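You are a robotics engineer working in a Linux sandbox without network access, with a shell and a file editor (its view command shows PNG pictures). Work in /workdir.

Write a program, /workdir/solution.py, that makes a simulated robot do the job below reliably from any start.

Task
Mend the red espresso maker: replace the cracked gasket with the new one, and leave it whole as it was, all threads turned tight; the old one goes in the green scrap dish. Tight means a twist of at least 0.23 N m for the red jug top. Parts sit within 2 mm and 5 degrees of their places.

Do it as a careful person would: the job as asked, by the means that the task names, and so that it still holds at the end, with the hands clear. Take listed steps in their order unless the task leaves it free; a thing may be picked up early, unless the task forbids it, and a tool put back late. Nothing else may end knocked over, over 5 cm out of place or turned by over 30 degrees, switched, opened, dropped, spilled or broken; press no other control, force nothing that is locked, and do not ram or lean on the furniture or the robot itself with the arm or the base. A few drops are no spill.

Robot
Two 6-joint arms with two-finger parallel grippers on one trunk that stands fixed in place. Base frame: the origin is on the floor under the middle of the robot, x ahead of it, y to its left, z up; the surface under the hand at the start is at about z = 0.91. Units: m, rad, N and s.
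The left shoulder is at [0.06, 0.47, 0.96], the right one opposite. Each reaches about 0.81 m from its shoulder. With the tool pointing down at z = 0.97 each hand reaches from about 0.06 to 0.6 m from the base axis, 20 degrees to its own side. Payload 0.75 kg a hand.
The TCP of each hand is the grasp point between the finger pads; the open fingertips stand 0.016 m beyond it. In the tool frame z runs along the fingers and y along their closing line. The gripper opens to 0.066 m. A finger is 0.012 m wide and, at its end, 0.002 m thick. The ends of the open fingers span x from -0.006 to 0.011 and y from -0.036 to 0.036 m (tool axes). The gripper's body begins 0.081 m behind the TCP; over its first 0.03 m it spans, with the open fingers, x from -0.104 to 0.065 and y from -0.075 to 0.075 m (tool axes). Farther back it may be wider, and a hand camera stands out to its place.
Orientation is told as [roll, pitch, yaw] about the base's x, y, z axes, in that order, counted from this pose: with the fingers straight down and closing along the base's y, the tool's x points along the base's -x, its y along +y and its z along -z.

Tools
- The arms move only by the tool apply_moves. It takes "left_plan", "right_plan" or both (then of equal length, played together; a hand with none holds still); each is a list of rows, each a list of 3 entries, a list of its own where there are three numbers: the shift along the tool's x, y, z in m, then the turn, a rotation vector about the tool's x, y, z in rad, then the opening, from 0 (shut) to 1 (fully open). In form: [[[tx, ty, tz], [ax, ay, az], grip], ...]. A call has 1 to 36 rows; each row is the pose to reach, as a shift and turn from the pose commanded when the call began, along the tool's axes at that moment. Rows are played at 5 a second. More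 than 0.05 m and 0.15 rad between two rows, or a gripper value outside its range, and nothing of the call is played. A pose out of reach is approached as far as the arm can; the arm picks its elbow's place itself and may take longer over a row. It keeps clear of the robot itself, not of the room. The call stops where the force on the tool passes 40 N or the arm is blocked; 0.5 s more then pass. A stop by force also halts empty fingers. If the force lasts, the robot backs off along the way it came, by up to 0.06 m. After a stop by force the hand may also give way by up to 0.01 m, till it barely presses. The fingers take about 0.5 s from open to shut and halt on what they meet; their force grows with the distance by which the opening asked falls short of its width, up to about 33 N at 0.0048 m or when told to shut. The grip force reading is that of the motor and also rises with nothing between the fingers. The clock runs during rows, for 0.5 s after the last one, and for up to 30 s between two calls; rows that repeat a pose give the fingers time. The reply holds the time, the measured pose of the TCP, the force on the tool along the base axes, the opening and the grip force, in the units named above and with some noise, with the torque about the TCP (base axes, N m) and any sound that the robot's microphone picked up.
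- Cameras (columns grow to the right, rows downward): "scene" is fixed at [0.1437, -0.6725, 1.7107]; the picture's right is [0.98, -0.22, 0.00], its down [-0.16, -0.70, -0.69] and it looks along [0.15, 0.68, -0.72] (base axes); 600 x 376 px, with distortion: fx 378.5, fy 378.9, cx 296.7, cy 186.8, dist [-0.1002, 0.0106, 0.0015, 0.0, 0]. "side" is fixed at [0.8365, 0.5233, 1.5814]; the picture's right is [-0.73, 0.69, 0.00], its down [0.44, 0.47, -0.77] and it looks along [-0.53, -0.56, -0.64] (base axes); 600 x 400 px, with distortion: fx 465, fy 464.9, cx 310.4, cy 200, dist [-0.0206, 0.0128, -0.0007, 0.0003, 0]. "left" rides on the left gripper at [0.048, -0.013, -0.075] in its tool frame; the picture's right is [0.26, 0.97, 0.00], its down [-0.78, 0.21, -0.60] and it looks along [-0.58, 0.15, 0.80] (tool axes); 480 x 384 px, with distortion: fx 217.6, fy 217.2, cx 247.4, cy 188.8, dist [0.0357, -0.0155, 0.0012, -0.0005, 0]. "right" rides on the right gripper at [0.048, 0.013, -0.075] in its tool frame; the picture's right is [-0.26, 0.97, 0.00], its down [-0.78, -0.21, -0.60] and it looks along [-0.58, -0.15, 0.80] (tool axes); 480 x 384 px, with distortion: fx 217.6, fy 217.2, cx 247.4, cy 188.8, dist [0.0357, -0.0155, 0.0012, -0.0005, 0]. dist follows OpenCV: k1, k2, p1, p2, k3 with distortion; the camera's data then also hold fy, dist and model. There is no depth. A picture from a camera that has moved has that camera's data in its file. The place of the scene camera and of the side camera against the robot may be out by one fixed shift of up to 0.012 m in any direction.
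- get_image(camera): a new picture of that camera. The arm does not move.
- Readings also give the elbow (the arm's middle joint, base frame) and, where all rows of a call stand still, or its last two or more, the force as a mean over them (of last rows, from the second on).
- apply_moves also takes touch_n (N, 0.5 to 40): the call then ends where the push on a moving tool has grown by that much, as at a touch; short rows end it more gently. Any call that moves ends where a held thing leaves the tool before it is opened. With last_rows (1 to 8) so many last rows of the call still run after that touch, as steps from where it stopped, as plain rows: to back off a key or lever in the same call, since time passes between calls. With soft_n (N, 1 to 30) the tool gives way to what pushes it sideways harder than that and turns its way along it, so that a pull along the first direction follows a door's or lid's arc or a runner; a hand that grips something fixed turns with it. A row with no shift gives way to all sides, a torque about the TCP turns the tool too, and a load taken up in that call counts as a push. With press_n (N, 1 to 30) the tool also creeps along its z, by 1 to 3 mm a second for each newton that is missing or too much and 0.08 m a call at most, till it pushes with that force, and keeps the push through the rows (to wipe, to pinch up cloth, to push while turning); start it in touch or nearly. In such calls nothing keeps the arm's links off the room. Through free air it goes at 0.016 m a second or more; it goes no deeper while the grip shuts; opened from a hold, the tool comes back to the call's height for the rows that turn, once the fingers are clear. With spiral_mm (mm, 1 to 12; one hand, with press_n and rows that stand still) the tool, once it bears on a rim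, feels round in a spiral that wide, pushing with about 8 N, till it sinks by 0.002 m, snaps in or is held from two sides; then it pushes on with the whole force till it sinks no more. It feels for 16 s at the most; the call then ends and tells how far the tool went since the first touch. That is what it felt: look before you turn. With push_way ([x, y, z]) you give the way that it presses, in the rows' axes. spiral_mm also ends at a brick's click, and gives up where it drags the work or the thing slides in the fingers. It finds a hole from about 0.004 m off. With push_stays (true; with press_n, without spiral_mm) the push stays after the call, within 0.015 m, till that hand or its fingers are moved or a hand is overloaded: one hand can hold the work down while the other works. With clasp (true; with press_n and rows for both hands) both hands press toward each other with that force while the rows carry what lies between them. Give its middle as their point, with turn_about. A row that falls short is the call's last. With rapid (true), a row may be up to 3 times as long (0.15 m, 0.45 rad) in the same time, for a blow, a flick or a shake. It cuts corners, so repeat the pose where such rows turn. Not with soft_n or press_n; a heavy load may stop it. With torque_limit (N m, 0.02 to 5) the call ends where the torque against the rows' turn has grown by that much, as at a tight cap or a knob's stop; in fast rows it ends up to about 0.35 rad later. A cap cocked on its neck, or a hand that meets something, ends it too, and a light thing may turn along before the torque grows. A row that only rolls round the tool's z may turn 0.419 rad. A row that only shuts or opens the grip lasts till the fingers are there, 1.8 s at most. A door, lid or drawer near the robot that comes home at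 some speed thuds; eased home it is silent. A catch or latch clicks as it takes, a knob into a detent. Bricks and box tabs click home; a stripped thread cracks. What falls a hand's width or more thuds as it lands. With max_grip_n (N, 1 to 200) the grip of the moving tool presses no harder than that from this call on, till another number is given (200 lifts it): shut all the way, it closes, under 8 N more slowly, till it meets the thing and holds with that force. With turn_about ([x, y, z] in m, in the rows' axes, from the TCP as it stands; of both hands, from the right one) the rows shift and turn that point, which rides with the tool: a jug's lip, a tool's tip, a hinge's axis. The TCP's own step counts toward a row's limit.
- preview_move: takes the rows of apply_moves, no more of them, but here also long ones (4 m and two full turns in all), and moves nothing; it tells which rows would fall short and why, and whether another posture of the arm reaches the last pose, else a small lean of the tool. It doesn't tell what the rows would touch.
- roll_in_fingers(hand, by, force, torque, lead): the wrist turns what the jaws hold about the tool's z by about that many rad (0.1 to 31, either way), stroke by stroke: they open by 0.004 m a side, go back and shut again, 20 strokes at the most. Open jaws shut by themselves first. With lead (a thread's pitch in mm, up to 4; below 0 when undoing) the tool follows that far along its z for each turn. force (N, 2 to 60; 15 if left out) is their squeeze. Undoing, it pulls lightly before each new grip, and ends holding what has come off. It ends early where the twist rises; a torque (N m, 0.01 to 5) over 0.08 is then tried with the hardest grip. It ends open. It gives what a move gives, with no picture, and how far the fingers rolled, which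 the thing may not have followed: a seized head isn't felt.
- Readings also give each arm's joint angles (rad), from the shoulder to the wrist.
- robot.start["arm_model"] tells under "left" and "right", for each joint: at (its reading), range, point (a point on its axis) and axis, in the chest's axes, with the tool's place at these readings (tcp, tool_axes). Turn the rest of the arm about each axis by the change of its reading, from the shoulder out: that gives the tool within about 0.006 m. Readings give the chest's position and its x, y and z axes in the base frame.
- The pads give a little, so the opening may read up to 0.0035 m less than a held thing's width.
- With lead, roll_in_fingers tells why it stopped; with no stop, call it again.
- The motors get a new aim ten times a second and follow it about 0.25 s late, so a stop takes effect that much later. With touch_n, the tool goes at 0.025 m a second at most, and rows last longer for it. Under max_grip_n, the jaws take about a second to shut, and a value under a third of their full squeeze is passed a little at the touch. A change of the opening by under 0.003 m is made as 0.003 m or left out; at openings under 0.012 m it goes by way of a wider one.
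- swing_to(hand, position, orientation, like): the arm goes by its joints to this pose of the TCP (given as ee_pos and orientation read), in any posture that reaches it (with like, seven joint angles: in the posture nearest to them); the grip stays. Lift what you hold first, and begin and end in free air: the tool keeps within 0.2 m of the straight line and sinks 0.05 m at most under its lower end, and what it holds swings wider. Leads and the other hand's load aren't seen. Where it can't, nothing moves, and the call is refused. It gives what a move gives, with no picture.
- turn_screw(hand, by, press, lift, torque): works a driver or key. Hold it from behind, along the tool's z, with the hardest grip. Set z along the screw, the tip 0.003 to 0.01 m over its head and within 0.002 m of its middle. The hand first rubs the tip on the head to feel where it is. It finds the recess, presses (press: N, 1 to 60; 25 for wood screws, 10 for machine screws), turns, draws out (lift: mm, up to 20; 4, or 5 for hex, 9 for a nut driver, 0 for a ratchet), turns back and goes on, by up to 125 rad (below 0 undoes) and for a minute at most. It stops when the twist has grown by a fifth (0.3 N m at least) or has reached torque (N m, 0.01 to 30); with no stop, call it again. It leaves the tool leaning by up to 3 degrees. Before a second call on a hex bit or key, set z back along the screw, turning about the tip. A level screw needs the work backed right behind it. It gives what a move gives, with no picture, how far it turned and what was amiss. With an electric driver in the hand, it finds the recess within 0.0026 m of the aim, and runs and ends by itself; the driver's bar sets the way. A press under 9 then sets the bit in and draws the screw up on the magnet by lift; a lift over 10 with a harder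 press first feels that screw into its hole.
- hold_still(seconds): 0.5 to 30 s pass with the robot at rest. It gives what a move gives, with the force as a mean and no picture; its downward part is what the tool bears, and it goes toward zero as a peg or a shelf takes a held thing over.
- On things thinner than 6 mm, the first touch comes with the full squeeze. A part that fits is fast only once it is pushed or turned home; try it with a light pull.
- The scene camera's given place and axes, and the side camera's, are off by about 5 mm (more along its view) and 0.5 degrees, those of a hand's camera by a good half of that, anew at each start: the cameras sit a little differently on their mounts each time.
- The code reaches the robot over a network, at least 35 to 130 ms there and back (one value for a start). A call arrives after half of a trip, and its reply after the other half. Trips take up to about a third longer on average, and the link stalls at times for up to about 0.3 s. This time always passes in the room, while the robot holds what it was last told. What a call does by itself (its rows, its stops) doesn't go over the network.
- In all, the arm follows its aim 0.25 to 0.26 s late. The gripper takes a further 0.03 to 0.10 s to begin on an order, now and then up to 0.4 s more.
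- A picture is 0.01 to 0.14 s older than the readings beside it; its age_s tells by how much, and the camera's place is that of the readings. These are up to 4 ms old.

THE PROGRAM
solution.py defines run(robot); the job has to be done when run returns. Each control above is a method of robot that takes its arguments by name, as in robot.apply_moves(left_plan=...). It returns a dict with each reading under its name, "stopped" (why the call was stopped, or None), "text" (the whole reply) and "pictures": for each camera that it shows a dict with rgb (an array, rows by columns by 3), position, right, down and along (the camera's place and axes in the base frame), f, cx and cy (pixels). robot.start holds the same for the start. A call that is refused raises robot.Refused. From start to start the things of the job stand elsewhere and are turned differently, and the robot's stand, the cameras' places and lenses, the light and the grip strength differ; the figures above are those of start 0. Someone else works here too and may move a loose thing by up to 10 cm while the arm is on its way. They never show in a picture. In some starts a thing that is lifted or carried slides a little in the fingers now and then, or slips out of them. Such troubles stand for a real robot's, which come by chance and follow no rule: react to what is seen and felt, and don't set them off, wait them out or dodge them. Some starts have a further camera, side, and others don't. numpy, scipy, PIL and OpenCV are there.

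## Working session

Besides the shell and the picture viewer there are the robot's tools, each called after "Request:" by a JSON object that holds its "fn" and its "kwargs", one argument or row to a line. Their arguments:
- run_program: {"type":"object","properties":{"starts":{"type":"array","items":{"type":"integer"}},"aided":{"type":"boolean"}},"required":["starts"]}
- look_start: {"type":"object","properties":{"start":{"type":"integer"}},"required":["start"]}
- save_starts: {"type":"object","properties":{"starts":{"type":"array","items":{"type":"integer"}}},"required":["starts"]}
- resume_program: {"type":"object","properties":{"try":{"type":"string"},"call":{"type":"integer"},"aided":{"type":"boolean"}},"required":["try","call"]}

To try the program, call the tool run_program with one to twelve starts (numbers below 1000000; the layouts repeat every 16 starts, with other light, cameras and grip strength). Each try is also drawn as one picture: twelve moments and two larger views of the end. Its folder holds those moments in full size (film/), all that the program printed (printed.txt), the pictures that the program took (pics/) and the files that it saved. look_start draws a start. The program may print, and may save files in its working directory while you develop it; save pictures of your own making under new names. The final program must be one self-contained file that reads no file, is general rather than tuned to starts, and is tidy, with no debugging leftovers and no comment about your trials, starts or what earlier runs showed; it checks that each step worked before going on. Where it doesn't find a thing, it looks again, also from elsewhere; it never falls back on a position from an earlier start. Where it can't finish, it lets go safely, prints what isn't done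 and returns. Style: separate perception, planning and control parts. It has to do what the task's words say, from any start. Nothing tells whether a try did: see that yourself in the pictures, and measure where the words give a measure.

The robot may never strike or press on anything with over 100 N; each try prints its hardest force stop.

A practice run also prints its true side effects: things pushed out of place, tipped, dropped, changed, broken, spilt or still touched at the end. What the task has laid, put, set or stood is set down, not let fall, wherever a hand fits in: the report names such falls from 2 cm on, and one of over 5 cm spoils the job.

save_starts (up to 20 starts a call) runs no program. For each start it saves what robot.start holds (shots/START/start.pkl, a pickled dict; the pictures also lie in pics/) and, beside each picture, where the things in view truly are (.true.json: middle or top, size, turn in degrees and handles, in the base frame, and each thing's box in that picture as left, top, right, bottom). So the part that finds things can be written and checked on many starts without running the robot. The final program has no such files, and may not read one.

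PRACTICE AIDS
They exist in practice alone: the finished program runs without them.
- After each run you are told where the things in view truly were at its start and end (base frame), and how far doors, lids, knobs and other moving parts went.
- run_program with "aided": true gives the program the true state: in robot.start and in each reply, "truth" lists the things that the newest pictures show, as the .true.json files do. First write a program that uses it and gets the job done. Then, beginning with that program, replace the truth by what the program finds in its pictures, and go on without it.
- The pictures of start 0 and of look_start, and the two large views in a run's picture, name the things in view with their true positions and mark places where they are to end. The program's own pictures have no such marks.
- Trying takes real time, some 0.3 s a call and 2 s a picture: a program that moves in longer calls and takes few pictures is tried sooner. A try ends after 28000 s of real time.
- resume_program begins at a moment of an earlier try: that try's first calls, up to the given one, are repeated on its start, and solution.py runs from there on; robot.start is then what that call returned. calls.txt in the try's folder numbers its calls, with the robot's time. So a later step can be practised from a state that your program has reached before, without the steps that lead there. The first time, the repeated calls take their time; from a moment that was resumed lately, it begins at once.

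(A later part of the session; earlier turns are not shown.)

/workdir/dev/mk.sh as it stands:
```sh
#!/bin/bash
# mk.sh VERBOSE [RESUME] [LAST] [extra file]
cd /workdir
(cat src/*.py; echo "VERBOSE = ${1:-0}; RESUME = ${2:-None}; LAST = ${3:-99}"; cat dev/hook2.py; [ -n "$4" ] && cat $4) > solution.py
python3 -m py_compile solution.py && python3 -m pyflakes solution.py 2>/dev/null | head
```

```bash
cd /workdir; cat src/c_world.py src/e_plans.py
```

```text
# ----------------------------------------------------------------------------
# Perception: what is known of the whole scene
# ----------------------------------------------------------------------------

# Upright cylinders that cover each thing, in its own frame: x, bottom, top, radius.
RING_SOLIDS = [[0.0, -RING_THICKNESS, 0.0, RING_OUTER]]
SOLIDS = {"boiler": [[0.0, 0.0, 0.067, 0.039]],
          "jug": [[0.0, 0.049, 0.140, 0.038], [0.0, 0.140, 0.157, 0.009], [-0.040, 0.120, 0.131, 0.006],
                  [0.049, 0.114, 0.128, 0.008], [0.063, 0.077, 0.125, 0.007]],
          "plate": [[0.0, -0.0031, 0.0021, 0.028]],
          "old gasket": RING_SOLIDS,
          "new gasket": RING_SOLIDS,
          "dish": [[0.0, 0.0, 0.018, 0.070]],
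          "box": [[x, 0.0, 0.024, 0.028] for x in (-0.025, 0.0, 0.025)]}
WORKTOP = np.array([[0.0, 0.0, 0.0, COUNTER, 10.0]])

# Heights of the floors that things are laid on, and of each part's frame in its seat on the boiler.
FLOORS = {"dish": 0.004, "box": 0.020}
SEATS = {"old gasket": 0.0625, "new gasket": 0.0625, "plate": 0.0644, "jug": 0.006}
FLAT_PARTS = ("old gasket", "new gasket", "plate")
SHADES = {"old gasket": brownness, "new gasket": whiteness}
THREAD = 3 * math.pi


def placed(shape, pose):
    """A thing's cylinders in the base frame: x, y, bottom, top, radius."""
    shape = np.array(shape)
    feet = pose.outward(np.c_[shape[:, 0], np.zeros(len(shape)), shape[:, 1]])
    return np.c_[feet, feet[:, 2] + shape[:, 2] - shape[:, 1], shape[:, 3]]


def lying(name, place, floor=0.0):
    return upright(place[0], place[1], floor - SOLIDS[name][0][1])


def as_it_lies(pose):
    return pose if pose.tilt > ASKEW else levelled(pose)


def lies_as_seated(name, pose):
    return abs(pose.height - SEATS[name]) < 0.0015 and pose.tilt < 0.02


class World:
    """Where the things are, as far as the pictures have told."""

    def __init__(self):
        self.counter = CounterMap()
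        self.places = {}
        self.twist = 0.0  # How far the jug is unscrewed from tight; None while it is off.
        self.home = None  # Where the boiler stood when the pot was first touched.
        self.room_map = None
        self.front = None  # The x of the counter's front edge.

    # What follows from the places

    def solids(self, *without):
        return np.vstack([np.zeros((0, 5))] + [placed(SOLIDS[name], pose) for name, pose in self.places.items()
                                                if name not in without])

    def load(self, name):
        """The things that come along when this one is lifted."""
        return ["jug", "boiler"] if name == "jug" and self.twist is not None else [name]

    def seat(self, name):
        return self.places["boiler"].shifted(UP * SEATS[name])

    def off_seat(self, name):
        """How far a part that lies on the open boiler is from its middle; infinite if it lies elsewhere."""
        place = self.places.get(name)
        on_top = place is not None and abs(place.height - SEATS[name]) < 0.01
        return apart(place, self.places["boiler"]) if on_top else math.inf

    def seated(self, name):
        return self.off_seat(name) < 0.0016 and lies_as_seated(name, self.places[name])

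    def in_dish(self, name):
        place = self.places[name]
        return apart(place, self.places["dish"]) < 0.03 and place.height < 0.012 and place.tilt < 0.1

    def jug_on(self, boiler):
        """The jug's pose as it is now screwed on, for a pose of the boiler."""
        return boiler.shifted(UP * SEATS["jug"] * np.clip(self.twist / THREAD, 0, 1)).spun(self.twist)

    def chart(self):
        """Works out the room on the counter, with the things of the job thought away."""
        bare = self.counter.bare()
        extent = cv2.fillConvexPoly(np.zeros_like(bare), cv2.convexHull(cv2.findNonZero(cv2.erode(bare, disc(8)))), 1)
        for x, y, _, _, radius in self.solids("jug"):
            column, row = (np.array([x, y]) - MAP_ORIGIN) / MAP_STEP
            cv2.circle(bare, (round(column), round(row)), round((radius + 0.022) / MAP_STEP), 1, -1)
        bare = cv2.morphologyEx(bare, cv2.MORPH_CLOSE, disc(12)) & cv2.dilate(extent, disc(5))
        self.front = MAP_ORIGIN[0] + MAP_STEP * np.median(bare.argmax(1)[bare.any(1)])
        self.room_map = cv2.distanceTransform(np.pad(bare[1:-1, 1:-1], 1), cv2.DIST_L2, 5) * MAP_STEP

    def room(self, points):
        """How far points are from the counter's edge and from everything that is no part of the job."""
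        cells = (np.atleast_2d(points)[:, :2] - MAP_ORIGIN) / MAP_STEP
        return map_coordinates(self.room_map, cells.T[::-1], order=0)

    # Changes

    def note(self, name, pose):
        if name == "jug" and self.twist is not None:
            self.places["boiler"] = upright(pose.p[0], pose.p[1], 0, pose.yaw - self.twist)
        elif name == "boiler" or name == "plate" and lies_as_seated(name, pose):
            shift = (pose.p - self.places["boiler"].p) * [1, 1, 0]
            stack = ["boiler"] + [part for part in FLAT_PARTS if self.off_seat(part) < 0.015]
            self.places.update({part: self.places[part].shifted(shift) for part in stack})
        self.places[name] = pose

    def touched(self):
        self.home = self.home or self.places["boiler"]

    def turn_jug(self, angle):
        """Notes that the jug has been turned on its thread."""
        self.twist += angle
        self.places["jug"] = self.jug_on(self.places["boiler"])

    def opened(self):
        """Notes that the jug has come off, and lays bare the parts that were shut in."""
        self.twist = None
        self.places.update({name: self.seat(name) for name in ("old gasket", "plate")})

    def put(self, name, pose):
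        """Notes that a thing has been let go. A jug that stands on the boiler is at the start of its thread."""
        boiler = self.places["boiler"]
        if self.load(name) == ["jug"] and apart(pose, boiler) < 0.015:
            for part in FLAT_PARTS:
                if self.off_seat(part) < 0.015:
                    del self.places[part]
            self.twist = THREAD + (pose.yaw - boiler.yaw - THREAD) % (2 * math.pi)
            self.places["jug"] = self.jug_on(boiler)
        else:
            self.note(name, pose)

    def dropped(self, name, pose):
        self.put(name, lying(self.load(name)[-1], pose.p).spun(pose.yaw))

    # Looking

    def discover(self, name):
        """Looks for a large thing in all the views of the map; tells whether it was seen."""
        views = self.counter.views
        sightings = [find_block(views, name)] if name in BLOCKS else (find_jug(view, None) for view in views[::-1])
        pose = next(filter(None, sightings), None)
        if pose is not None:
            self.note(name, pose)
        return pose is not None

    def sight_held(self, name, view, guess, fingertips):
        """The pose of a thing in the fingers, which may have slid from the guess; None if it isn't seen."""
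        if name == "plate":
            return self.sight(name, view, guess, 0.008)
        if name in SHADES:
            ring, share = fit_ring(view, SHADES[name], guess, [0.0003, 0.0003, 0.0005, 0.1, 0.1, 0.1], (9, 5, 2.5, 2), fingertips)
            return ring if share > RING_FIT else None
        jug, _, share = fit_edges(view, guess, [0.003, 0.003, 0.003, 0, 0, 0], jug_edges, (15, 8, 4, 3))
        return jug if share > 0.6 else None

    def sight(self, name, view, guess, reach):
        """A thing's pose in a view, within reach of the guess; None if it isn't seen there."""
        if name == "jug":
            return find_jug(view, guess)
        if name == "boiler":
            return find_funnel(view, guess, reach)
        if name in BLOCKS:
            pose = find_block([view], name)
            return guess if pose and apart(pose, guess) < 0.01 else pose
        pose = find_plate(view, guess, reach) if name == "plate" else find_ring(view, SHADES[name], guess, reach)
        return pose and pose.spun(guess.yaw - pose.yaw)

    def recheck(self, name, view):
        """Looks for a thing at its last known place, then wherever it may have come to lie; tells whether it was seen."""
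        last = self.places[name]
        guesses = [(last, 0.015)]
        if name == "boiler":
            if self.off_seat("plate") < 0.015:
                return self.recheck("plate", view)
            guesses.append((last, 0.12))
        elif name in FLAT_PARTS:
            guesses += [(lying(name, last.p, floor), 0.13) for floor in (0.0, FLOORS["box"], LIP_HEIGHT)]
        for guess, reach in guesses:
            pose = self.sight(name, view, guess, reach)
            if pose is not None and self.room(pose.p)[0] > 0:
                boiler = name in SHADES and pose.height > 0.05 and find_funnel(view, upright(*pose.p[:2]), 0.03)
                if boiler:
                    self.note("boiler", boiler.spun(self.places["boiler"].yaw))
                self.note(name, pose)
                return True
        return False

    def align(self, view):
        """Corrects the pot's place across the line of sight of a view from the side; tells whether it was there."""
        jug = self.places["jug"]
        seen, _, share = fit_edges(view, jug, [0.003, 0.003, 0.003, 0, 0, 0], jug_edges, (12, 8, 4, 3))
        across = unit(np.cross(UP, jug.p - view.pose.p))
        if share > 0.4:
            self.note("jug", jug.shifted(across * (across @ (seen.p - jug.p))))
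        return share > 0.4

    def read_valve(self, view):
        """Takes the boiler's turn from its valve, and the twist from that and the jug's height; tells whether it did."""
        boiler, jug = valve_yaw(view, self.places["boiler"]), self.places["jug"]
        if boiler is not None:
            self.places["boiler"] = boiler
            if self.twist is not None:
                by_height = THREAD * jug.height / SEATS["jug"]
                rough = float(np.clip(self.twist, by_height - 1.3, by_height + 1.3))
                self.twist = rough + wrapped(jug.yaw - boiler.yaw - rough)
        return boiler is not None


# ----------------------------------------------------------------------------
# Planning: room for the hands
# ----------------------------------------------------------------------------

# Balls that cover a hand, in tool axes: x, y, z, radius. A finger's y counts from its inner face.
FINGER_BALLS = np.array([[0.0045, 0.002, 0.011, 0.006], [0.003, 0.005, -0.003, 0.011], [0.001, 0.009, -0.024, 0.017],
                         [0.0, 0.013, -0.052, 0.026]])
BODY_BALLS = np.array([[0.0, y, -0.108, 0.031] for y in (-0.05, -0.025, 0.0, 0.025, 0.05)] + [
    [0.053, -0.013, -0.082, 0.013], [0.053, 0.013, -0.082, 0.013], [-0.080, 0.0, -0.128, 0.031],
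    [-0.045, 0.0, -0.135, 0.020], [0.0, 0.0, -0.150, 0.042], [0.0, 0.0, -0.200, 0.045]])


def hand_balls(tool, opening=FULL_OPENING):
    fingers = FINGER_BALLS + [0, opening / 2, 0, 0]
    balls = np.vstack([fingers, fingers * [1, -1, 1, 1], BODY_BALLS])
    return np.c_[tool.outward(balls[:, :3]), balls[:, 3]]


def clearance(balls, solids):
    aside = np.linalg.norm(balls[:, None, :2] - solids[:, :2], axis=2) - solids[:, 4]
    beyond = np.maximum(solids[:, 2] - balls[:, 2:3], balls[:, 2:3] - solids[:, 3])
    return float((np.hypot(aside.clip(0), beyond.clip(0)) - balls[:, 3:]).min(initial=1.0))


def ball_gap(first, second):
    return float((np.linalg.norm(first[:, None, :3] - second[:, :3], axis=2) - first[:, 3:] - second[:, 3]).min())


def solid_gap(first, second):
    aside = np.linalg.norm(first[:, None, :2] - second[:, :2], axis=2) - first[:, 4:] - second[:, 4]
    beyond = np.maximum(second[:, 2] - first[:, 3:4], first[:, 2:3] - second[:, 3])
    return float(np.maximum(aside, beyond).min(initial=1.0))


def plan_route(chain, first, last, opening, solids, other_hand):
    """Joint angles to pass through, so that the hand keeps clear of the things and of the other hand."""
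    def room(q):
        balls = hand_balls(chain.pose(q), opening)
        return min(clearance(balls, np.vstack([solids, WORKTOP])), ball_gap(balls, other_hand))

    def margin(route):
        ends, least = (room(first), room(last)), 1.0
        for a, b in zip([first] + route, route):
            for share in np.linspace(0, 1, 2 + int(np.abs(b - a).max() / 0.08)):
                q = a + share * (b - a)
                wanted = min([0.03] + [end + 0.05 * np.abs(q - at).max() - 0.004 for end, at in zip(ends, (first, last))])
                least = min(least, room(q) - wanted)
        return least

    best = (-1.0, None)
    for up, down in ((0, 0), (0.4, 0), (0, 0.4), (0.4, 0.4), (1, 0), (0, 1), (1, 1)):
        route = [chain.tucked(q, share) for q, share in ((first, up), (last, down)) if share] + [last]
        best = max(best, (margin(route), route), key=lambda option: option[0])
        if best[0] >= 0:
            break
    if best[0] < -0.015:
        raise Trouble("there is no clear way for the hand")
    return best[1]


# ----------------------------------------------------------------------------
# Planning: the grips
# ----------------------------------------------------------------------------

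FINGERTIP = np.array([0.0045, 0.0, 0.0166])
TIP_CORNERS = np.array([[0.00937, 0.0, 0.01717], [-0.00052, 0.0, 0.01604]])
LEVEL_PITCH = 0.115
KNOB_IN_HAND = np.array([0.001, 0.0, 0.007])
HOLD_PITCH, HOLD_HEIGHT, HOLD_DEPTH = math.radians(22), 0.0345, 0.0025
WATCH_BACK = 0.12
SPANNER_SLACK = 0.15

# How a thing is handled: the opening to come with, how far the fingertips reach below a flat thing's frame, the
# squeeze, the least and most that the jaws may then read, the heights of the first and last look on the way in, that
# of the last look over its seat, that from which it is let go, the tool's pitches to choose from, and the slack on
# each of the tool's axes.
Style = namedtuple("Style", "opening depth force widths hover near seat_near drop pitches slack")
FLAT_PITCHES = [LEVEL_PITCH + lean for lean in (0, 0.15, -0.15, 0.3, -0.3, 0.45)]
RING_STYLE = Style(0.015, 0.0023, 12, (0.0038, 0.0056), 0.025, 0.006, 0.006, 0.0015, FLAT_PITCHES,
                   np.array([0.0015, 0.0007, 0.0005, 0.015, 0.02, 0.04]))
STYLES = {"jug": Style(0.033, 0.0, 200, (0.013, 0.017), 0.028, 0.004, 0.016, 0.0, [0, -0.15, -0.3, -0.45, -0.6],
                       np.array([0.001, 0.001, 0.0012, 0.008, 0.008, 0.05])),
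          "plate": Style(FULL_OPENING, 0.0012, 10, (0.053, 0.0575), 0.025, 0.007, 0.005, 0.0005, FLAT_PITCHES,
                         np.array([0.002, 0.0007, 0.0005, 0.007, 0.02, 0.05])),
          "old gasket": RING_STYLE,
          "new gasket": RING_STYLE._replace(widths=(0.0029, 0.0052))}
SEAT_SLACK = np.array([0.0005, 0.0005, 0.0006, 0.008, 0.008, 0.01])


def grip_on(name, hand, pitch):
    """The tool's pose in a thing's frame: on the jug's knob, across the plate, or on a gasket's wall with the
    gasket on the side that the hand's camera faces."""
    axes = tool_axes(0, pitch, 0)
< truncated lines 309-357 >
...0.27, 0.14, 0.6), (0.25, 0.45, 0.15))
FURTHER_LOOKOUTS = ((0.36, 0.12, 0.6), (0.40, 0.30, 0.2), (0.40, 0.48, 0.0), (0.30, 0.36, 0.7))


def lookouts(hand, places=LOOKOUTS):
    side = 1 if hand == "left" else -1
    return [Pose([x, side * y, COUNTER + 0.225], tool_axes(0, 0, -side * yaw)) for x, y, yaw in places]


def valve_lookouts(chain, boiler):
    """Poses with the camera on the valve's side of the boiler, then on its other sides."""
    for side in boiler.yaw + math.pi / 2 + np.radians([0, -90, 90, 180]):
        poses = (chain.leaned(Pose(boiler.p + heading(side) * 0.035 + UP * 0.195, tool_axes(0, 0, side + math.pi + roll)))
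                 for roll in (0, 0.4, -0.4))
        yield from [pose for pose in poses if chain.posture(pose) is not None][:1]


# ----------------------------------------------------------------------------
# Planning: who does what, and where
# ----------------------------------------------------------------------------

# The tool's pose is place @ grip, from the thing's present place to the target.
Carry = namedtuple("Carry", "hand name grip target")
# The worker turns the jug from above while the helper, pointing along the way, holds the boiler. The valve then has
# to lie beyond the helper's fingertips, and the handle may sweep only so far to either side.
Setup = namedtuple("Setup", "worker helper boiler way")

SPOTS = np.array([[x, y, COUNTER] for x in np.arange(0.29, 0.58, 0.015) for y in np.arange(-0.36, 0.54, 0.015)])
SPINS = np.radians(np.arange(0, 360, 15))
HEADROOM = 0.012
CRANK_SPAN = 1.25
HANDLE_FROM_WAY = np.radians([-42, -24])
HANDLE_SWEEP = math.radians(108)


class Planner:
    def __init__(self, world, chains):
        self.world, self.chains = world, chains

    def _distance(self, hand, points):
        return np.linalg.norm(np.atleast_2d(points)[:, :2] - self.chains[hand].shoulder[:2], axis=1)

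    def nearest_hand(self, place):
        return min(HANDS, key=lambda hand: self._distance(hand, place)[0])

    def _shape(self, name):
        return sum((SOLIDS[part] for part in self.world.load(name)), [])

    def _gaps(self, radius, *without):
        """For each spot, the room that a thing of this radius has there."""
        solids = self.world.solids(*without)
        aside = np.linalg.norm(SPOTS[:, None, :2] - solids[:, :2], axis=2) - solids[:, 4]
        return np.minimum(aside.min(1), self.world.room(SPOTS) + 0.005) - radius

    def spots(self, name, cost):
        """Free places on the counter for a thing, the best first. cost is one number for each of SPOTS."""
        load = self.world.load(name)
        gaps = self._gaps(SOLIDS[name][0][3], *load)
        cost = cost + 3 * np.maximum(0.05 - gaps, 0)
        if "jug" not in load:
            cost = cost + 2 * np.maximum(0.135 - np.linalg.norm((SPOTS - self.world.places["jug"].p)[:, :2], axis=1), 0)
        return [lying(load[-1], SPOTS[k]) for k in np.argsort(cost) if gaps[k] > 0.02 and cost[k] < 10]

    def parking(self, name, hand):
        """Spots near the boiler for a part that is to go back, off the middle where the hands pass things on."""
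        reach = self._distance(hand, SPOTS)
        cost = np.linalg.norm(SPOTS - self.world.places["boiler"].p, axis=1) + 0.1 * (np.abs(SPOTS[:, 1]) < 0.09)
        return self.spots(name, cost + 2 * np.maximum(reach - 0.44, 0) + 10 * ((reach > 0.51) | (reach < 0.24)))[:25]

    def jug_stand(self, held):
        """Where to stand the jug, which is in the hand already."""
        for spot in self.parking("jug", held.hand):
            carry = self.carry(held.hand, "jug", spot, grip=held.grip)
            if carry:
                return carry.target
        raise Trouble("there is no place to stand the jug")

    def _raised_side(self, name, place):
        """The way to the side by which a gasket must be taken if it lies askew, or else None."""
        to_boiler = (self.world.places["boiler"].p - place.p) * [1, 1, 0]
        if name in SHADES and place.height > 0.05 and 0.004 < norm(to_boiler) < 0.03:
            return unit(to_boiler)
        return unit(place.R[:, 2] * [-1, -1, 0]) if name in SHADES and place.tilt > ASKEW else None

    def _stances(self, hand, name, place, grip, spins):
        """Of the grip's turns about the thing's axis, those at which the hand can work: cost, turn, the wrist's roll."""
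        chain, style, world = self.chains[hand], STYLES[name], self.world
        body = placed(self._shape(name)[:1], place)
        under = [part for part, pose in world.places.items() if solid_gap(body, placed(SOLIDS[part], pose)) < 0.004]
        solids, found = world.solids(*world.load(name), *under), []
        side = self._raised_side(name, place)
        for spin in spins:
            tool = place.spun(spin) @ grip
            q = chain.posture(tool) if side is None or (tool.outward(FINGERTIP) - place.p) @ side > 0.016 else None
            if q is not None and chain.posture(tool.shifted(UP * style.hover)) is not None:
                room = clearance(hand_balls(tool, style.opening), solids)
                if room > 0.005:
                    cost = 0.05 * abs(q[5]) + 20 * max(0, 0.025 - room) + 5 * max(0, chain.stretch(tool) - 0.55)
                    found.append((cost, spin, q[5]))
        return found

    def grip(self, name):
        """A hand and its grip for working on a thing where it is."""
        place = self.world.places[name]
        for pitch in STYLES[name].pitches:
            stances = [(cost, hand, spin) for hand in HANDS
                       for cost, spin, _ in self._stances(hand, name, place, grip_on(name, hand, pitch), SPINS)]
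            if stances:
                _, hand, spin = min(stances)
                return hand, Pose([0, 0, 0]).spun(spin) @ grip_on(name, hand, pitch)
        raise Trouble(f"no hand reaches the {name}")

    def carry(self, hand, name, target, keep_turn=False, place=None, grip=None, pitches=6):
        """A way for one hand to bring a thing to a target, or None. With grip, the thing is in the hand already."""
        place = place or self.world.places[name]
        if self._distance(hand, [place.p, target.p]).max() > 0.72:
            return None
        for base in [grip] if grip else [grip_on(name, hand, pitch) for pitch in STYLES[name].pitches[:pitches]]:
            starts = [(0, 0, 0)] if grip else self._stances(hand, name, place, base, SPINS)
            ends = starts and self._stances(hand, name, target, base, [s[1] for s in starts] if keep_turn else SPINS)
            pairs = sorted((a[0] + b[0] + 0.1 * abs(a[2] - b[2]), a[1], b[1]) for a in starts for b in ends
                           if a[1] == b[1] or not keep_turn)
            for _, first, last in pairs[:12]:
                carry = Carry(hand, name, Pose([0, 0, 0]).spun(first) @ base, target.spun(last - first))
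                if self.path(carry, place) is not None:
                    return carry
        return None

    def relay(self, name, target, keep_turn, pitches):
        """A carry to a spot from where the other hand can go on to the target, or None."""
        place = self.world.places[name]
        giver = self.nearest_hand(place.p)
        taker = HANDS[giver == "left"]
        far = np.maximum(self._distance(giver, SPOTS), self._distance(taker, SPOTS))
        for spot in self.spots(name, 2 * far + 10 * (far > 0.66))[:25]:
            carry = self.carry(taker, name, target, place=spot, pitches=pitches) and self.carry(giver, name, spot, pitches=pitches)
            if carry and self.carry(taker, name, target, keep_turn, carry.target, pitches=pitches):
                return carry
        return None

    def leg(self, name, targets, keep_turn):
        """The next carry that brings a thing toward one of the targets, and whether it is the last."""
        for pitches in (4, 6):
            for target in targets:
                for hand in sorted(HANDS, key=lambda hand: self._distance(hand, target.p)[0]):
                    carry = self.carry(hand, name, target, keep_turn, pitches=pitches)
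                    if carry:
                        return carry, True
            carry = self.relay(name, targets[0], keep_turn, pitches) if targets else None
            if carry:
                return carry, False
        raise Trouble(f"no hand can bring the {name} to its place")

    def vantages(self, name):
        """Hands and their poses from which to search for a thing, the most promising first."""
        last, solids = self.world.places[name].p, self.world.solids()
        heights = (0.095, 0.135, 0.185) if name in ("plate", "boiler") else (0.185,)
        for away in (0.0, 0.09, 0.18):
            for angle in np.linspace(0, 2 * math.pi, 1 + int(away / 0.018), endpoint=False):
                place = last + away * heading(angle)
                hand = self.nearest_hand(place)
                chain = self.chains[hand]
                poses = (chain.leaned(above(chain, place, height)) for height in heights
                         if height > 0.18 or place[0] < self.world.front + 0.03 or self.world.room(place)[0] > 0.02)
                usable = [pose for pose in poses if chain.posture(pose) is not None and clearance(hand_balls(pose), solids) > 0.015]
                if usable and in_work_area(place):
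                    yield hand, usable[0]

    def path(self, carry, place):
        """The thing's poses from just above a place to just above the target, as low as it may go; or None."""
        chain, world, name = self.chains[carry.hand], self.world, carry.name
        shape, solids = self._shape(name), np.vstack([world.solids(*world.load(name)), WORKTOP])
        if solid_gap(placed(shape, carry.target)[3:5], solids) < 0.01:
            return None
        rolls = [wrapped((end @ carry.grip).yaw + math.pi - bearing(end.p - chain.shoulder)) for end in (place, carry.target)]
        spin = rolls[1] - rolls[0] + bearing(carry.target.p - chain.shoulder) - bearing(place.p - chain.shoulder)
        shift = (carry.target.p - place.p) * [1, 1, 0]
        shares = np.linspace(0, 1, 2 + int(max(norm(shift) / 0.018, abs(spin) / 0.15)))
        options = []
        for bow in (0, 0.06, -0.06, 0.12, -0.12)[:5 if norm(shift) > 0.1 else 1]:
            points = place.p + np.outer(shares, shift) + np.outer(np.sin(math.pi * shares) ** 0.7 * bow, unit(np.cross(UP, shift)))
            poses = [upright(x, y, 0, place.yaw + share * spin) for (x, y, _), share in zip(points, shares)]
            heights = np.array([self._clear_height(pose, shape, carry, solids) for pose in poses])
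            heights = np.max([heights, np.r_[heights[1:], 0], np.r_[place.height, heights[:-1]]], 0)
            poses = [pose.shifted(UP * height) for pose, height in zip(poses, heights)]
            overhangs = bow and points[1:-1, 0].min() < world.front + 0.05
            if not overhangs and all(chain.posture(pose @ carry.grip, FULL_REACH - 0.003) is not None for pose in poses):
                options.append((heights.max() + 0.1 * abs(bow), poses))
        return min(options, key=lambda option: option[0])[1] if options else None

    def _clear_height(self, pose, shape, carry, solids):
        """The height to which a thing must be raised from a pose, so that it and the hand pass over what is there."""
        balls, body = hand_balls(pose @ carry.grip, STYLES[carry.name].opening), placed(shape, pose)
        parts = np.vstack([body[:, [0, 1, 2, 4]], balls - np.outer(balls[:, 3], [0, 0, 1, 0])])
        over = np.linalg.norm(parts[:, None, :2] - solids[:, :2], axis=2) < parts[:, 3:] + solids[:, 4] + 0.012
        height = ((solids[:, 3] - parts[:, 2:3])[over]).max() + HEADROOM
        unknown = self.world.room(pose.p)[0] < shape[0][3]
        return max(height, COUNTER + 0.04 - body[:, 2].min()) if unknown else height

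    def setup(self):
        """Where the pot is to stand for both hands to work at it, as near to its present place as may be."""
        boiler, load = self.world.places["boiler"], ("jug", "boiler")
        spots, home = np.vstack([boiler.p, SPOTS]), self.world.home or boiler
        gaps = np.r_[0.04, self._gaps(0.039, *load)]
        ways, options = np.radians(np.arange(-120, 121, 6)), []
        for worker, helper in (HANDS, HANDS[::-1]):
            near, far = self._distance(worker, spots), self._distance(helper, spots)
            base = (6 * np.linalg.norm(spots - boiler.p, axis=1) + 3 * np.linalg.norm(spots - home.p, axis=1)
                    + 10 * np.maximum(near - 0.46, 0) + 10 * np.maximum(far - 0.74, 0) + 20 * np.maximum(0.04 - gaps, 0))
            for k in np.flatnonzero((gaps > 0.02) & (0.27 < near) & (near < 0.5) & (far < 0.81)):
                for way in ways[np.abs(wrapped(ways - bearing(spots[k] - self.chains[helper].shoulder))) < 1.0]:
                    as_it_is = k == 0 and HANDLE_FROM_WAY[0] <= wrapped(boiler.yaw - way) <= HANDLE_FROM_WAY[1]
                    yaw = boiler.yaw if as_it_is else way + HANDLE_FROM_WAY.mean()
                    cost = base[k] + 0.5 * (not as_it_is) + 0.2 * abs(wrapped(yaw - boiler.yaw))
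                    options.append((cost, worker, helper, k, yaw, way))
        solids, best = self.world.solids(*load), (math.inf, None)
        for cost, worker, helper, k, yaw, way in sorted(options):
            if cost >= best[0]:
                break
            setup = Setup(worker, helper, upright(*spots[k, :2], 0, yaw), way)
            best = min(best, (cost + self._strain(setup, solids), setup), key=lambda option: option[0])
        if best[1] is None:
            raise Trouble("there is no place where both hands can work at the pot")
        return best[1]

    def _strain(self, setup, solids):
        """How awkward a setup is for the hands; infinite if they can't work there."""
        worker, helper, boiler = self.chains[setup.worker], self.chains[setup.helper], setup.boiler
        strain = 0.0
        for back in (0.0, 0.03, 0.06, WATCH_BACK):
            tool = holder_pose(boiler, setup.way, back)
            q, balls = helper.posture(tool), hand_balls(tool)
            low = balls[(balls[:, 2] - balls[:, 3] < COUNTER + 0.045) & (balls[:, 0] > self.world.front + 0.04)]
            room = min(clearance(balls, solids), (self.world.room(low) - low[:, 3] + 0.01).min(initial=1.0))
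            if q is None or abs(q[4]) < 0.22 or room < 0.008:
                return math.inf
            strain = max(strain, 30 * max(0, 0.025 - room) + 2 * max(0, 0.35 - abs(q[4])))
        for sense, first, last in ((1, 0.0, CRANK_SPAN), (-1, CRANK_SPAN, -0.7)):
            stroke, spanner = best_spanner(worker, boiler.spun(first), sense, abs(last - first))
            if stroke < abs(last - first):
                return math.inf
            strain += 0.1 * spanner.flipped
        if worker.posture(above(worker, boiler.p, 0.172)) is None:
            return math.inf
        return strain if any(self.carry(hand, "jug", self.world.jug_on(boiler), True) for hand in HANDS) else math.inf
```

```bash
cd /workdir; dev/mk.sh 0; wc -l solution.py
```

```text
2483 solution.py
```

Request:
{"fn": "run_program", "kwargs": {
  "starts": [1,2,3,4],
  "aided": true
}}

```text
start 1: the program ran to its end; ended at 209 s after 141 calls; force stops 0; side effects: none; picture: runs/042_start1/film.png
truly, at the start (base frame, m): two-cup boiler middle [0.381, 0.118, 0.939], turned -35.0 degrees; new gasket middle [0.332, -0.042, 0.932], turned -103.0 degrees; red jug top middle [0.372, 0.125, 1.013], turned -35.0 degrees; scrap top [0.441, 0.405, 0.914], turned -58.0 degrees; green scrap dish middle [0.441, 0.405, 0.919], turned -58.0 degrees; kitchen scale tare button middle [0.614, 0.185, 0.929], slid to -0.0 (shut 0.0, open 0.002); espresso cup middle [0.595, -0.27, 0.938], turned 150.0 degrees; spares box middle [0.332, -0.042, 0.92], turned -103.0 degrees; pantry cupboard drawer middle [0.49, 0.285, 0.781], slid to 0.0 (shut 0.0, open 0.475)
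truly, at the end (base frame, m): two-cup boiler middle [0.38, 0.135, 0.939], turned -35.0 degrees; new gasket middle [0.332, -0.042, 0.932], turned -103.0 degrees; red jug top middle [0.371, 0.142, 1.013], turned -35.0 degrees; scrap top [0.441, 0.405, 0.914], turned -58.0 degrees; spares box middle [0.332, -0.042, 0.92], turned -103.0 degrees; kitchen scale tare button middle [0.614, 0.185, 0.929], slid to -0.0 (shut 0.0, open 0.002); green scrap dish middle [0.441, 0.405, 0.919], turned -58.0 degrees; saucer middle [0.65, 0.05, 0.918], turned -90.0 degrees; pantry cupboard drawer middle [0.49, 0.285, 0.781], slid to 0.0 (shut 0.0, open 0.475); kitchen scale middle [0.7, 0.24, 0.919], turned -90.0 degrees; saucer middle [0.63, -0.09, 0.918], turned -90.0 degrees; top cutlery unit drawer middle [0.49, -0.148, 0.78], slid to 0.0 (shut 0.0, open 0.475); espresso cup middle [0.595, -0.27, 0.938], turned 150.0 degrees
truly, parts that move: kitchen scale tare button slides from 0 (shut) to 2 (open) mm: -0 at the start, -0 to -0 on the way, -0 at the end; pantry cupboard drawer slides from 0 (shut) to 475 (open) mm: 0 at the start, 0 to 0 on the way, 0 at the end; top cutlery unit drawer slides from 0 (shut) to 475 (open) mm: 0 at the start, 0 to 0 on the way, 0 at the end
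0 == STEP 0 find the things pics 0 0s clock 0.0000
14 size 1.0067 0.9455
14 == STEP 1 take the jug off pics 7 43s clock 18.9000
14 setup left (380.0 135.0 h0.0 t0.0 y81) 114.0000
14 carry jug left True (380.0 135.0 h0.0 t0.0 y81)
29 jug height -0.0043
34 jug height 0.0004
36 SETBACK the jug does not come to stand
36 setup left (380.0 135.0 h0.0 t0.0 y81) 114.0000
36 carry jug left True (380.0 135.0 h0.0 t0.0 y81)
51 jug height -0.0043
57 jug height 0.0002
59 SETBACK the jug does not come to stand
59 setup left (380.0 135.0 h0.0 t0.0 y81) 114.0000
59 carry jug left True (380.0 135.0 h0.0 t0.0 y81)
72 jug height -0.0043
77 jug height 0.0002
79 SETBACK the jug does not come to stand
79 setup left (380.0 135.0 h0.0 t0.0 y81) 114.0000
79 carry jug left True (380.0 135.0 h0.0 t0.0 y81)
92 jug height -0.0043
97 jug height 0.0003
99 SETBACK the jug does not come to stand
99 setup left (380.0 135.0 h0.0 t0.0 y81) 114.0000
99 carry jug left True (380.0 135.0 h0.0 t0.0 y81)
114 jug height -0.0043
119 jug height 0.0002
121 SETBACK the jug does not come to stand
121 setup left (380.0 135.0 h0.0 t0.0 y81) 114.0000
121 carry jug left True (380.0 135.0 h0.0 t0.0 y81)
134 jug height -0.0044
139 jug height 0.0003
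141 SETBACK the jug does not come to stand
141 == TROUBLE the jug does not come to stand
  File "solution.py", line 2027, in deliver
    self._lay(arm, target, support == "boiler")
    ~~~~~~~~~^^^^^^^^^^^^^^^^^^^^^^^^^^^^^^^^^^
  File "solution.py", line 2007, in _lay
    self._stand(arm, target)
    ~~~~~~~~~~~^^^^^^^^^^^^^
  File "solution.py", line 2018, in _stand
    raise Setback("the jug does not come to stand")

141 TIME 448 cpu 30 {'swing_to': 30, 'get_image': 52, 'apply_moves': 335}

start 2: the program ran to its end; ended at 483 s after 353 calls; force stops 0; side effects: sp top is still touched; picture: runs/042_start2/film.png
truly, at the start (base frame, m): two-cup boiler middle [0.358, 0.191, 0.939], turned -116.0 degrees; new gasket middle [0.386, -0.037, 0.932], turned -52.0 degrees; red jug top middle [0.363, 0.201, 1.013], turned -116.0 degrees; scrap top [0.364, 0.348, 0.914], turned -105.0 degrees; green scrap dish middle [0.364, 0.348, 0.919], turned -105.0 degrees; kitchen scale tare button middle [0.614, 0.185, 0.929], slid to -0.0 (shut 0.0, open 0.002); espresso cup middle [0.595, -0.27, 0.938], turned 150.0 degrees; pantry cupboard drawer middle [0.49, 0.285, 0.781], slid to 0.0 (shut 0.0, open 0.475); spares box middle [0.386, -0.037, 0.92], turned -52.0 degrees
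truly, at the end (base frame, m): two-cup boiler middle [0.356, 0.192, 0.939], turned -154.0 degrees; new gasket middle [0.356, 0.192, 0.971], turned -37.0 degrees; filter plate middle [0.356, 0.192, 0.974], turned -156.0 degrees; red jug top middle [0.092, 0.038, 0.87], turned -77.0 degrees; cracked gasket middle [0.352, 0.353, 0.916], turned -154.0 degrees; scrap top [0.361, 0.349, 0.914], turned -105.0 degrees; spares box middle [0.386, -0.038, 0.92], turned -52.0 degrees; saucer middle [0.65, 0.05, 0.918], turned -90.0 degrees; saucer middle [0.63, -0.09, 0.918], turned -90.0 degrees; kitchen scale tare button middle [0.614, 0.185, 0.929], slid to -0.0 (shut 0.0, open 0.002); teaspoon middle [0.68, -0.175, 0.917], turned 5.0 degrees; espresso cup middle [0.595, -0.27, 0.938], turned 150.0 degrees; top cutlery unit drawer middle [0.49, -0.148, 0.78], slid to 0.0 (shut 0.0, open 0.475); kitchen scale middle [0.7, 0.24, 0.919], turned -90.0 degrees; mug middle [0.81, -0.06, 0.957], turned -140.0 degrees; green scrap dish middle [0.361, 0.349, 0.919], turned -105.0 degrees
truly, parts that move: kitchen scale tare button slides from 0 (shut) to 2 (open) mm: -0 at the start, -0 to -0 on the way, -0 at the end; pantry cupboard drawer slides from 0 (shut) to 475 (open) mm: 0 at the start, 0 to 0 on the way, 0 at the end; top cutlery unit drawer slides from 0 (shut) to 475 (open) mm: 0 at the start, 0 to 0 on the way, 0 at the end; second cutlery unit drawer slides from 0 (shut) to 475 (open) mm: 0 at the start, 0 to 0 on the way, 0 at the end
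 commanded pose is now the measured one
304 SETBACK the jug is not where it was
309 valve (354.2 191.1 h0.0 t0.0 y26) None
309 carry jug left True (354.2 191.1 h6.0 t0.0 y-119)
319 STOPPED stopped in row 6 (left hand): the held thing left the tool; the commanded pose is now the measured one
322 SETBACK the jug is not where it was
325    recheck jug False (307.5 113.7 h-49.0 t0.0 y123) T [0.092, 0.038, 0.87] y-77.0 t87 [0.821, 0.918]
327    recheck jug False (307.5 113.7 h-49.0 t0.0 y123) T [0.092, 0.038, 0.87] y-77.0 t87 [0.821, 0.918]
329    recheck jug False (307.5 113.7 h-49.0 t0.0 y123) T [0.092, 0.038, 0.87] y-77.0 t87 [0.821, 0.918]
331    recheck jug False (307.5 113.7 h-49.0 t0.0 y123) T [0.092, 0.038, 0.87] y-77.0 t87 [0.821, 0.918]
333    recheck jug False (307.5 113.7 h-49.0 t0.0 y123) T [0.092, 0.038, 0.87] y-77.0 t87 [0.821, 0.918]
335    recheck jug False (307.5 113.7 h-49.0 t0.0 y123) T [0.092, 0.038, 0.87] y-77.0 t87 [0.821, 0.918]
337    recheck jug False (307.5 113.7 h-49.0 t0.0 y123) T [0.092, 0.038, 0.87] y-77.0 t87 [0.821, 0.918]
339    recheck jug False (307.5 113.7 h-49.0 t0.0 y123) T [0.092, 0.038, 0.87] y-77.0 t87 [0.821, 0.918]
341    recheck jug False (307.5 113.7 h-49.0 t0.0 y123) T [0.092, 0.038, 0.87] y-77.0 t87 [0.821, 0.918]
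343    recheck jug False (307.5 113.7 h-49.0 t0.0 y123) T [0.092, 0.038, 0.87] y-77.0 t87 [0.821, 0.918]
345    recheck jug False (307.5 113.7 h-49.0 t0.0 y123) T [0.092, 0.038, 0.87] y-77.0 t87 [0.821, 0.918]
348    recheck jug False (307.5 113.7 h-49.0 t0.0 y123) T [0.092, 0.038, 0.87] y-77.0 t87 [0.821, 0.918]
350    recheck jug False (307.5 113.7 h-49.0 t0.0 y123) T [0.092, 0.038, 0.87] y-77.0 t87 [0.821, 0.918]
353    recheck jug False (307.5 113.7 h-49.0 t0.0 y123) T [0.092, 0.038, 0.87] y-77.0 t87 [0.821, 0.918]
353 == TROUBLE the jug is not to be found
  File "solution.py", line 2477, in run
    say('== STEP', k, what, 'pics', ROBOT.pics, '%.0fs' % (time.time() - t0), 'clock', job.link.readings['clock']); save(job, 'state%d.pkl' % k); job.persist(step)
                                                                                                                                                  ~~~~~~~~~~~^^^^^^
  File "solution.py", line 2368, in persist
    self.hands.search(setback.name)
    ~~~~~~~~~~~~~~~~~^^^^^^^^^^^^^^
  File "solution.py", line 1868, in search
    raise Trouble(f"the {name} is not to be found")

353 TIME 862 cpu 59 {'swing_to': 163, 'get_image': 108, 'apply_moves': 531}

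start 3: the program ran to its end; ended at 599 s after 397 calls; force stops 0; side effects: none; picture: runs/042_start3/film.png
truly, at the start (base frame, m): two-cup boiler middle [0.451, 0.159, 0.939], turned -105.0 degrees; new gasket middle [0.334, 0.035, 0.932], turned -101.0 degrees; red jug top middle [0.454, 0.17, 1.013], turned -105.0 degrees; scrap top [0.463, 0.33, 0.914], turned 15.0 degrees; green scrap dish middle [0.463, 0.33, 0.919], turned 15.0 degrees; kitchen scale tare button middle [0.614, 0.235, 0.929], slid to -0.0 (shut 0.0, open 0.002); spares box middle [0.334, 0.035, 0.92], turned -101.0 degrees; pantry cupboard drawer middle [0.49, 0.335, 0.781], slid to 0.0 (shut 0.0, open 0.475); espresso cup middle [0.595, -0.22, 0.938], turned 150.0 degrees; kitchen scale middle [0.7, 0.29, 0.919], turned -90.0 degrees
truly, at the end (base frame, m): two-cup boiler middle [0.451, 0.159, 0.939], turned -133.0 degrees; new gasket middle [0.451, 0.16, 0.971], turned -119.0 degrees; red jug top middle [0.454, 0.17, 1.013], turned -104.0 degrees; cracked gasket middle [0.462, 0.33, 0.916], turned -84.0 degrees; scrap top [0.463, 0.33, 0.914], turned 15.0 degrees; green scrap dish middle [0.463, 0.33, 0.919], turned 15.0 degrees; pantry cupboard drawer middle [0.49, 0.335, 0.781], slid to 0.0 (shut 0.0, open 0.475)
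truly, parts that move: kitchen scale tare button slides from 0 (shut) to 2 (open) mm: -0 at the start, -0 to -0 on the way, -0 at the end; pantry cupboard drawer slides from 0 (shut) to 475 (open) mm: 0 at the start, 0 to 0 on the way, 0 at the end; top cutlery unit drawer slides from 0 (shut) to 475 (open) mm: 0 at the start, 0 to 0 on the way, 0 at the end; second cutlery unit drawer slides from 0 (shut) to 475 (open) mm: 0 at the start, 0 to 0 on the way, 0 at the end
T [0.425, 0.173, 1.013] y-72.0 t0 [0.96, 1.067] T [0.428, 0.162, 0.939] y-118.0 t0 [0.91, 0.968]
71 crank 1.0800 0.1104 0.0625 T [0.422, 0.171, 1.014] y-55.0 t0 [0.96, 1.067] T [0.428, 0.162, 0.939] y-118.0 t0 [0.91, 0.968]
72 crank 1.2500 0.1369 0.0625 T [0.42, 0.17, 1.014] y-46.0 t0 [0.96, 1.067] T [0.428, 0.162, 0.939] y-118.0 t0 [0.91, 0.968]
88 twirl 4.3915 0.1349 0.0028
100 twirl 4.3915 0.0616 0.0021
103 band [-0.08 -0.08 -0.07 -0.07 -0.07 -0.08 -0.04  0.12  0.4   0.56  0.48  0.26  0.08 -0.   -0.03 -0.03 -0.02  0.05  0.08]
110 jug height 0.0003
114 == STEP 2 lay the filter plate aside pics 26 361s clock 176.0000
114 carry plate left True (320.0 135.0 h3.1 t0.0 y45)
134 == STEP 3 put the cracked gasket in the dish pics 30 404s clock 204.3000
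170    settle True 26 [0.1 0.4 0.1] mm [ 0.3  0.6 -0.1] deg
171 pinch 0.0002 0.0623 0.0625 0.0036 11.4000
172 STOPPED stopped in row 3 (left hand): the held thing left the tool; the commanded pose is now the measured one
187    settle True 11 [0.1 0.1 0.2] mm [-0.  -0.1 -0.1] deg
188 pinch 0.0005 0.0622 0.0624 0.0041 12.7000
192 carry old gasket left True (456.0 335.0 h7.5 t0.0 y75)
211 == STEP 4 fit the new gasket pics 38 576s clock 322.2000
211 carry new gasket left True (418.0 161.3 h62.5 t0.0 y18)
236 == STEP 5 put the filter plate back pics 43 628s clock 356.6000
236 carry plate left True (418.1 161.6 h64.4 t0.0 y63)
270 centre 0.0563
280 centre 0.0565
283 == STEP 6 put the jug back pics 51 743s clock 425.2000
285 valve (418.6 162.4 h0.0 t0.0 y83) None
285 carry jug left True (418.6 162.4 h6.0 t0.0 y-63)
307 jug height 0.0007
311 == STEP 7 screw the jug tight pics 58 809s clock 467.2000
320 twirl -4.5761 0.0972 -0.0029
332 twirl -4.5761 0.1112 -0.0033
338 valve (418.1 164.5 h0.0 t0.0 y70) 64.6046
338 setup left (418.1 164.5 h0.0 t0.0 y70) 96.0000
354 holder 0.0632
367 crank 0.3000 0.1566 0.0632 T [0.416, 0.169, 1.013] y-59.0 t0 [0.96, 1.067] T [0.421, 0.159, 0.939] y-109.0 t0 [0.91, 0.968]
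368 crank 0.6000 0.0080 0.0628 T [0.42, 0.17, 1.013] y-78.0 t0 [0.959, 1.066] T [0.422, 0.159, 0.939] y-111.0 t0 [0.91, 0.968]
369 crank 0.9000 0.5833 0.0623 T [0.426, 0.171, 1.013] y-91.0 t0 [0.959, 1.066] T [0.425, 0.16, 0.939] y-119.0 t0 [0.91, 0.968]
373 tight 0.5833 16.0438
373 == STEP 8 stand the pot where it stood pics 69 1011s clock 565.6000
373 carry jug left True (446.6 162.9 h0.0 t0.0 y76)
392 jug height 0.0009
397 == DONE pics 74 1076s
397 TIME 1076 cpu 52 {'swing_to': 138, 'get_image': 106, 'apply_moves': 779}

start 4: the program ran to its end; ended at 573 s after 394 calls; force stops 0; side effects: none; picture: runs/042_start4/film.png
truly, at the start (base frame, m): two-cup boiler middle [0.355, 0.215, 0.939], turned -54.0 degrees; new gasket middle [0.316, -0.045, 0.932], turned -87.0 degrees; red jug top middle [0.348, 0.224, 1.013], turned -54.0 degrees; scrap top [0.393, 0.355, 0.914], turned -74.0 degrees; green scrap dish middle [0.393, 0.355, 0.919], turned -74.0 degrees; espresso cup middle [0.595, -0.27, 0.938], turned 150.0 degrees; pantry cupboard drawer middle [0.49, 0.285, 0.781], slid to 0.0 (shut 0.0, open 0.475)
truly, at the end (base frame, m): two-cup boiler middle [0.354, 0.217, 0.939], turned -94.0 degrees; new gasket middle [0.355, 0.217, 0.971], turned -13.0 degrees; red jug top middle [0.348, 0.226, 1.013], turned -55.0 degrees; cracked gasket middle [0.393, 0.356, 0.916], turned -132.0 degrees; scrap top [0.393, 0.355, 0.914], turned -74.0 degrees; green scrap dish middle [0.393, 0.355, 0.919], turned -74.0 degrees; espresso cup middle [0.595, -0.27, 0.938], turned 150.0 degrees
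truly, parts that move: pantry cupboard drawer slides from 0 (shut) to 475 (open) mm: 0 at the start, 0 to 0 on the way, 0 at the end; kitchen scale tare button slides from 0 (shut) to 2 (open) mm: -0 at the start, -0 to -0 on the way, -0 at the end; top cutlery unit drawer slides from 0 (shut) to 475 (open) mm: 0 at the start, 0 to 0 on the way, 0 at the end; second cutlery unit drawer slides from 0 (shut) to 475 (open) mm: 0 at the start, 0 to 0 on the way, 0 at the end
-0.09 -0.1  -0.09 -0.09 -0.1  -0.1  -0.06  0.13  0.39  0.5   0.38  0.16  0.02 -0.04 -0.06 -0.05 -0.02 -0.   -0.  ]
117 jug height -0.0010
121 == STEP 2 lay the filter plate aside pics 26 362s clock 184.4000
121 carry plate left True (290.0 285.0 h3.1 t0.0 y-45)
144 == STEP 3 put the cracked gasket in the dish pics 30 408s clock 218.7000
155 pinch 0.0002 0.0624 0.0631 0.0004 0.0000
165 STOPPED stopped in row 3 (left hand): the held thing left the tool; the commanded pose is now the measured one
166 pinch 0.0005 0.0618 0.0634 0.0000 23.9000
171 pinch 0.0008 0.0617 0.0618 0.0038 12.5000
172 STOPPED stopped in row 5 (left hand): the held thing left the tool; the commanded pose is now the measured one
181 pinch 0.0011 0.0616 0.0616 0.0042 15.1000
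185 carry old gasket left True (396.0 356.0 h7.5 t0.0 y45)
202 == STEP 4 fit the new gasket pics 40 528s clock 296.1000
202 carry new gasket left True (346.9 206.6 h62.5 t0.0 y17)
225 == STEP 5 put the filter plate back pics 45 580s clock 326.9000
225 carry plate left True (346.4 206.5 h64.4 t0.0 y-73)
255 centre 0.0566
267 centre 0.0566
270 == STEP 6 put the jug back pics 53 676s clock 386.2000
272 valve (345.8 207.4 h0.0 t0.0 y29) None
272 carry jug left True (345.8 207.4 h6.0 t0.0 y-117)
293 jug height -0.0001
297 == STEP 7 screw the jug tight pics 60 745s clock 425.9000
308 twirl -4.5761 0.1079 -0.0029
323 twirl -4.5761 0.0601 -0.0029
328 valve (344.5 205.7 h0.0 t0.0 y23) -302.1701
328 setup left (344.5 205.7 h0.0 t0.0 y23) 48.0000
347    settle True 7 [-0.6  0.1  0.5] mm [ 0.5  0.2 -0.5] deg
348 holder 0.0623
361 crank 0.1200 0.1651 0.0623 T [0.344, 0.218, 1.013] y-109.0 t0 [0.96, 1.067] T [0.34, 0.208, 0.939] y-160.0 t0 [0.91, 0.968]
362 crank 0.2400 0.1075 0.0623 T [0.346, 0.218, 1.013] y-117.0 t0 [0.96, 1.067] T [0.34, 0.208, 0.939] y-160.0 t0 [0.91, 0.968]
363 crank 0.3600 0.3231 0.0623 T [0.347, 0.217, 1.013] y-121.0 t0 [0.959, 1.067] T [0.341, 0.208, 0.939] y-160.0 t0 [0.91, 0.968]
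364 crank 0.4000 0.5255 0.0623 T [0.348, 0.216, 1.013] y-123.0 t0 [0.959, 1.067] T [0.341, 0.207, 0.939] y-161.0 t0 [0.91, 0.968]
365 crank 0.4400 0.6363 0.0623 T [0.348, 0.215, 1.013] y-124.0 t0 [0.959, 1.067] T [0.342, 0.206, 0.939] y-163.0 t0 [0.91, 0.968]
369 tight 0.6363 -324.2803
369 == STEP 8 stand the pot where it stood pics 71 956s clock 536.6000
369 carry jug left True (357.4 214.7 h0.0 t0.0 y124)
389 jug height 0.0003
394 == DONE pics 76 1017s
394 TIME 1017 cpu 52 {'swing_to': 129, 'get_image': 102, 'apply_moves': 733}
```

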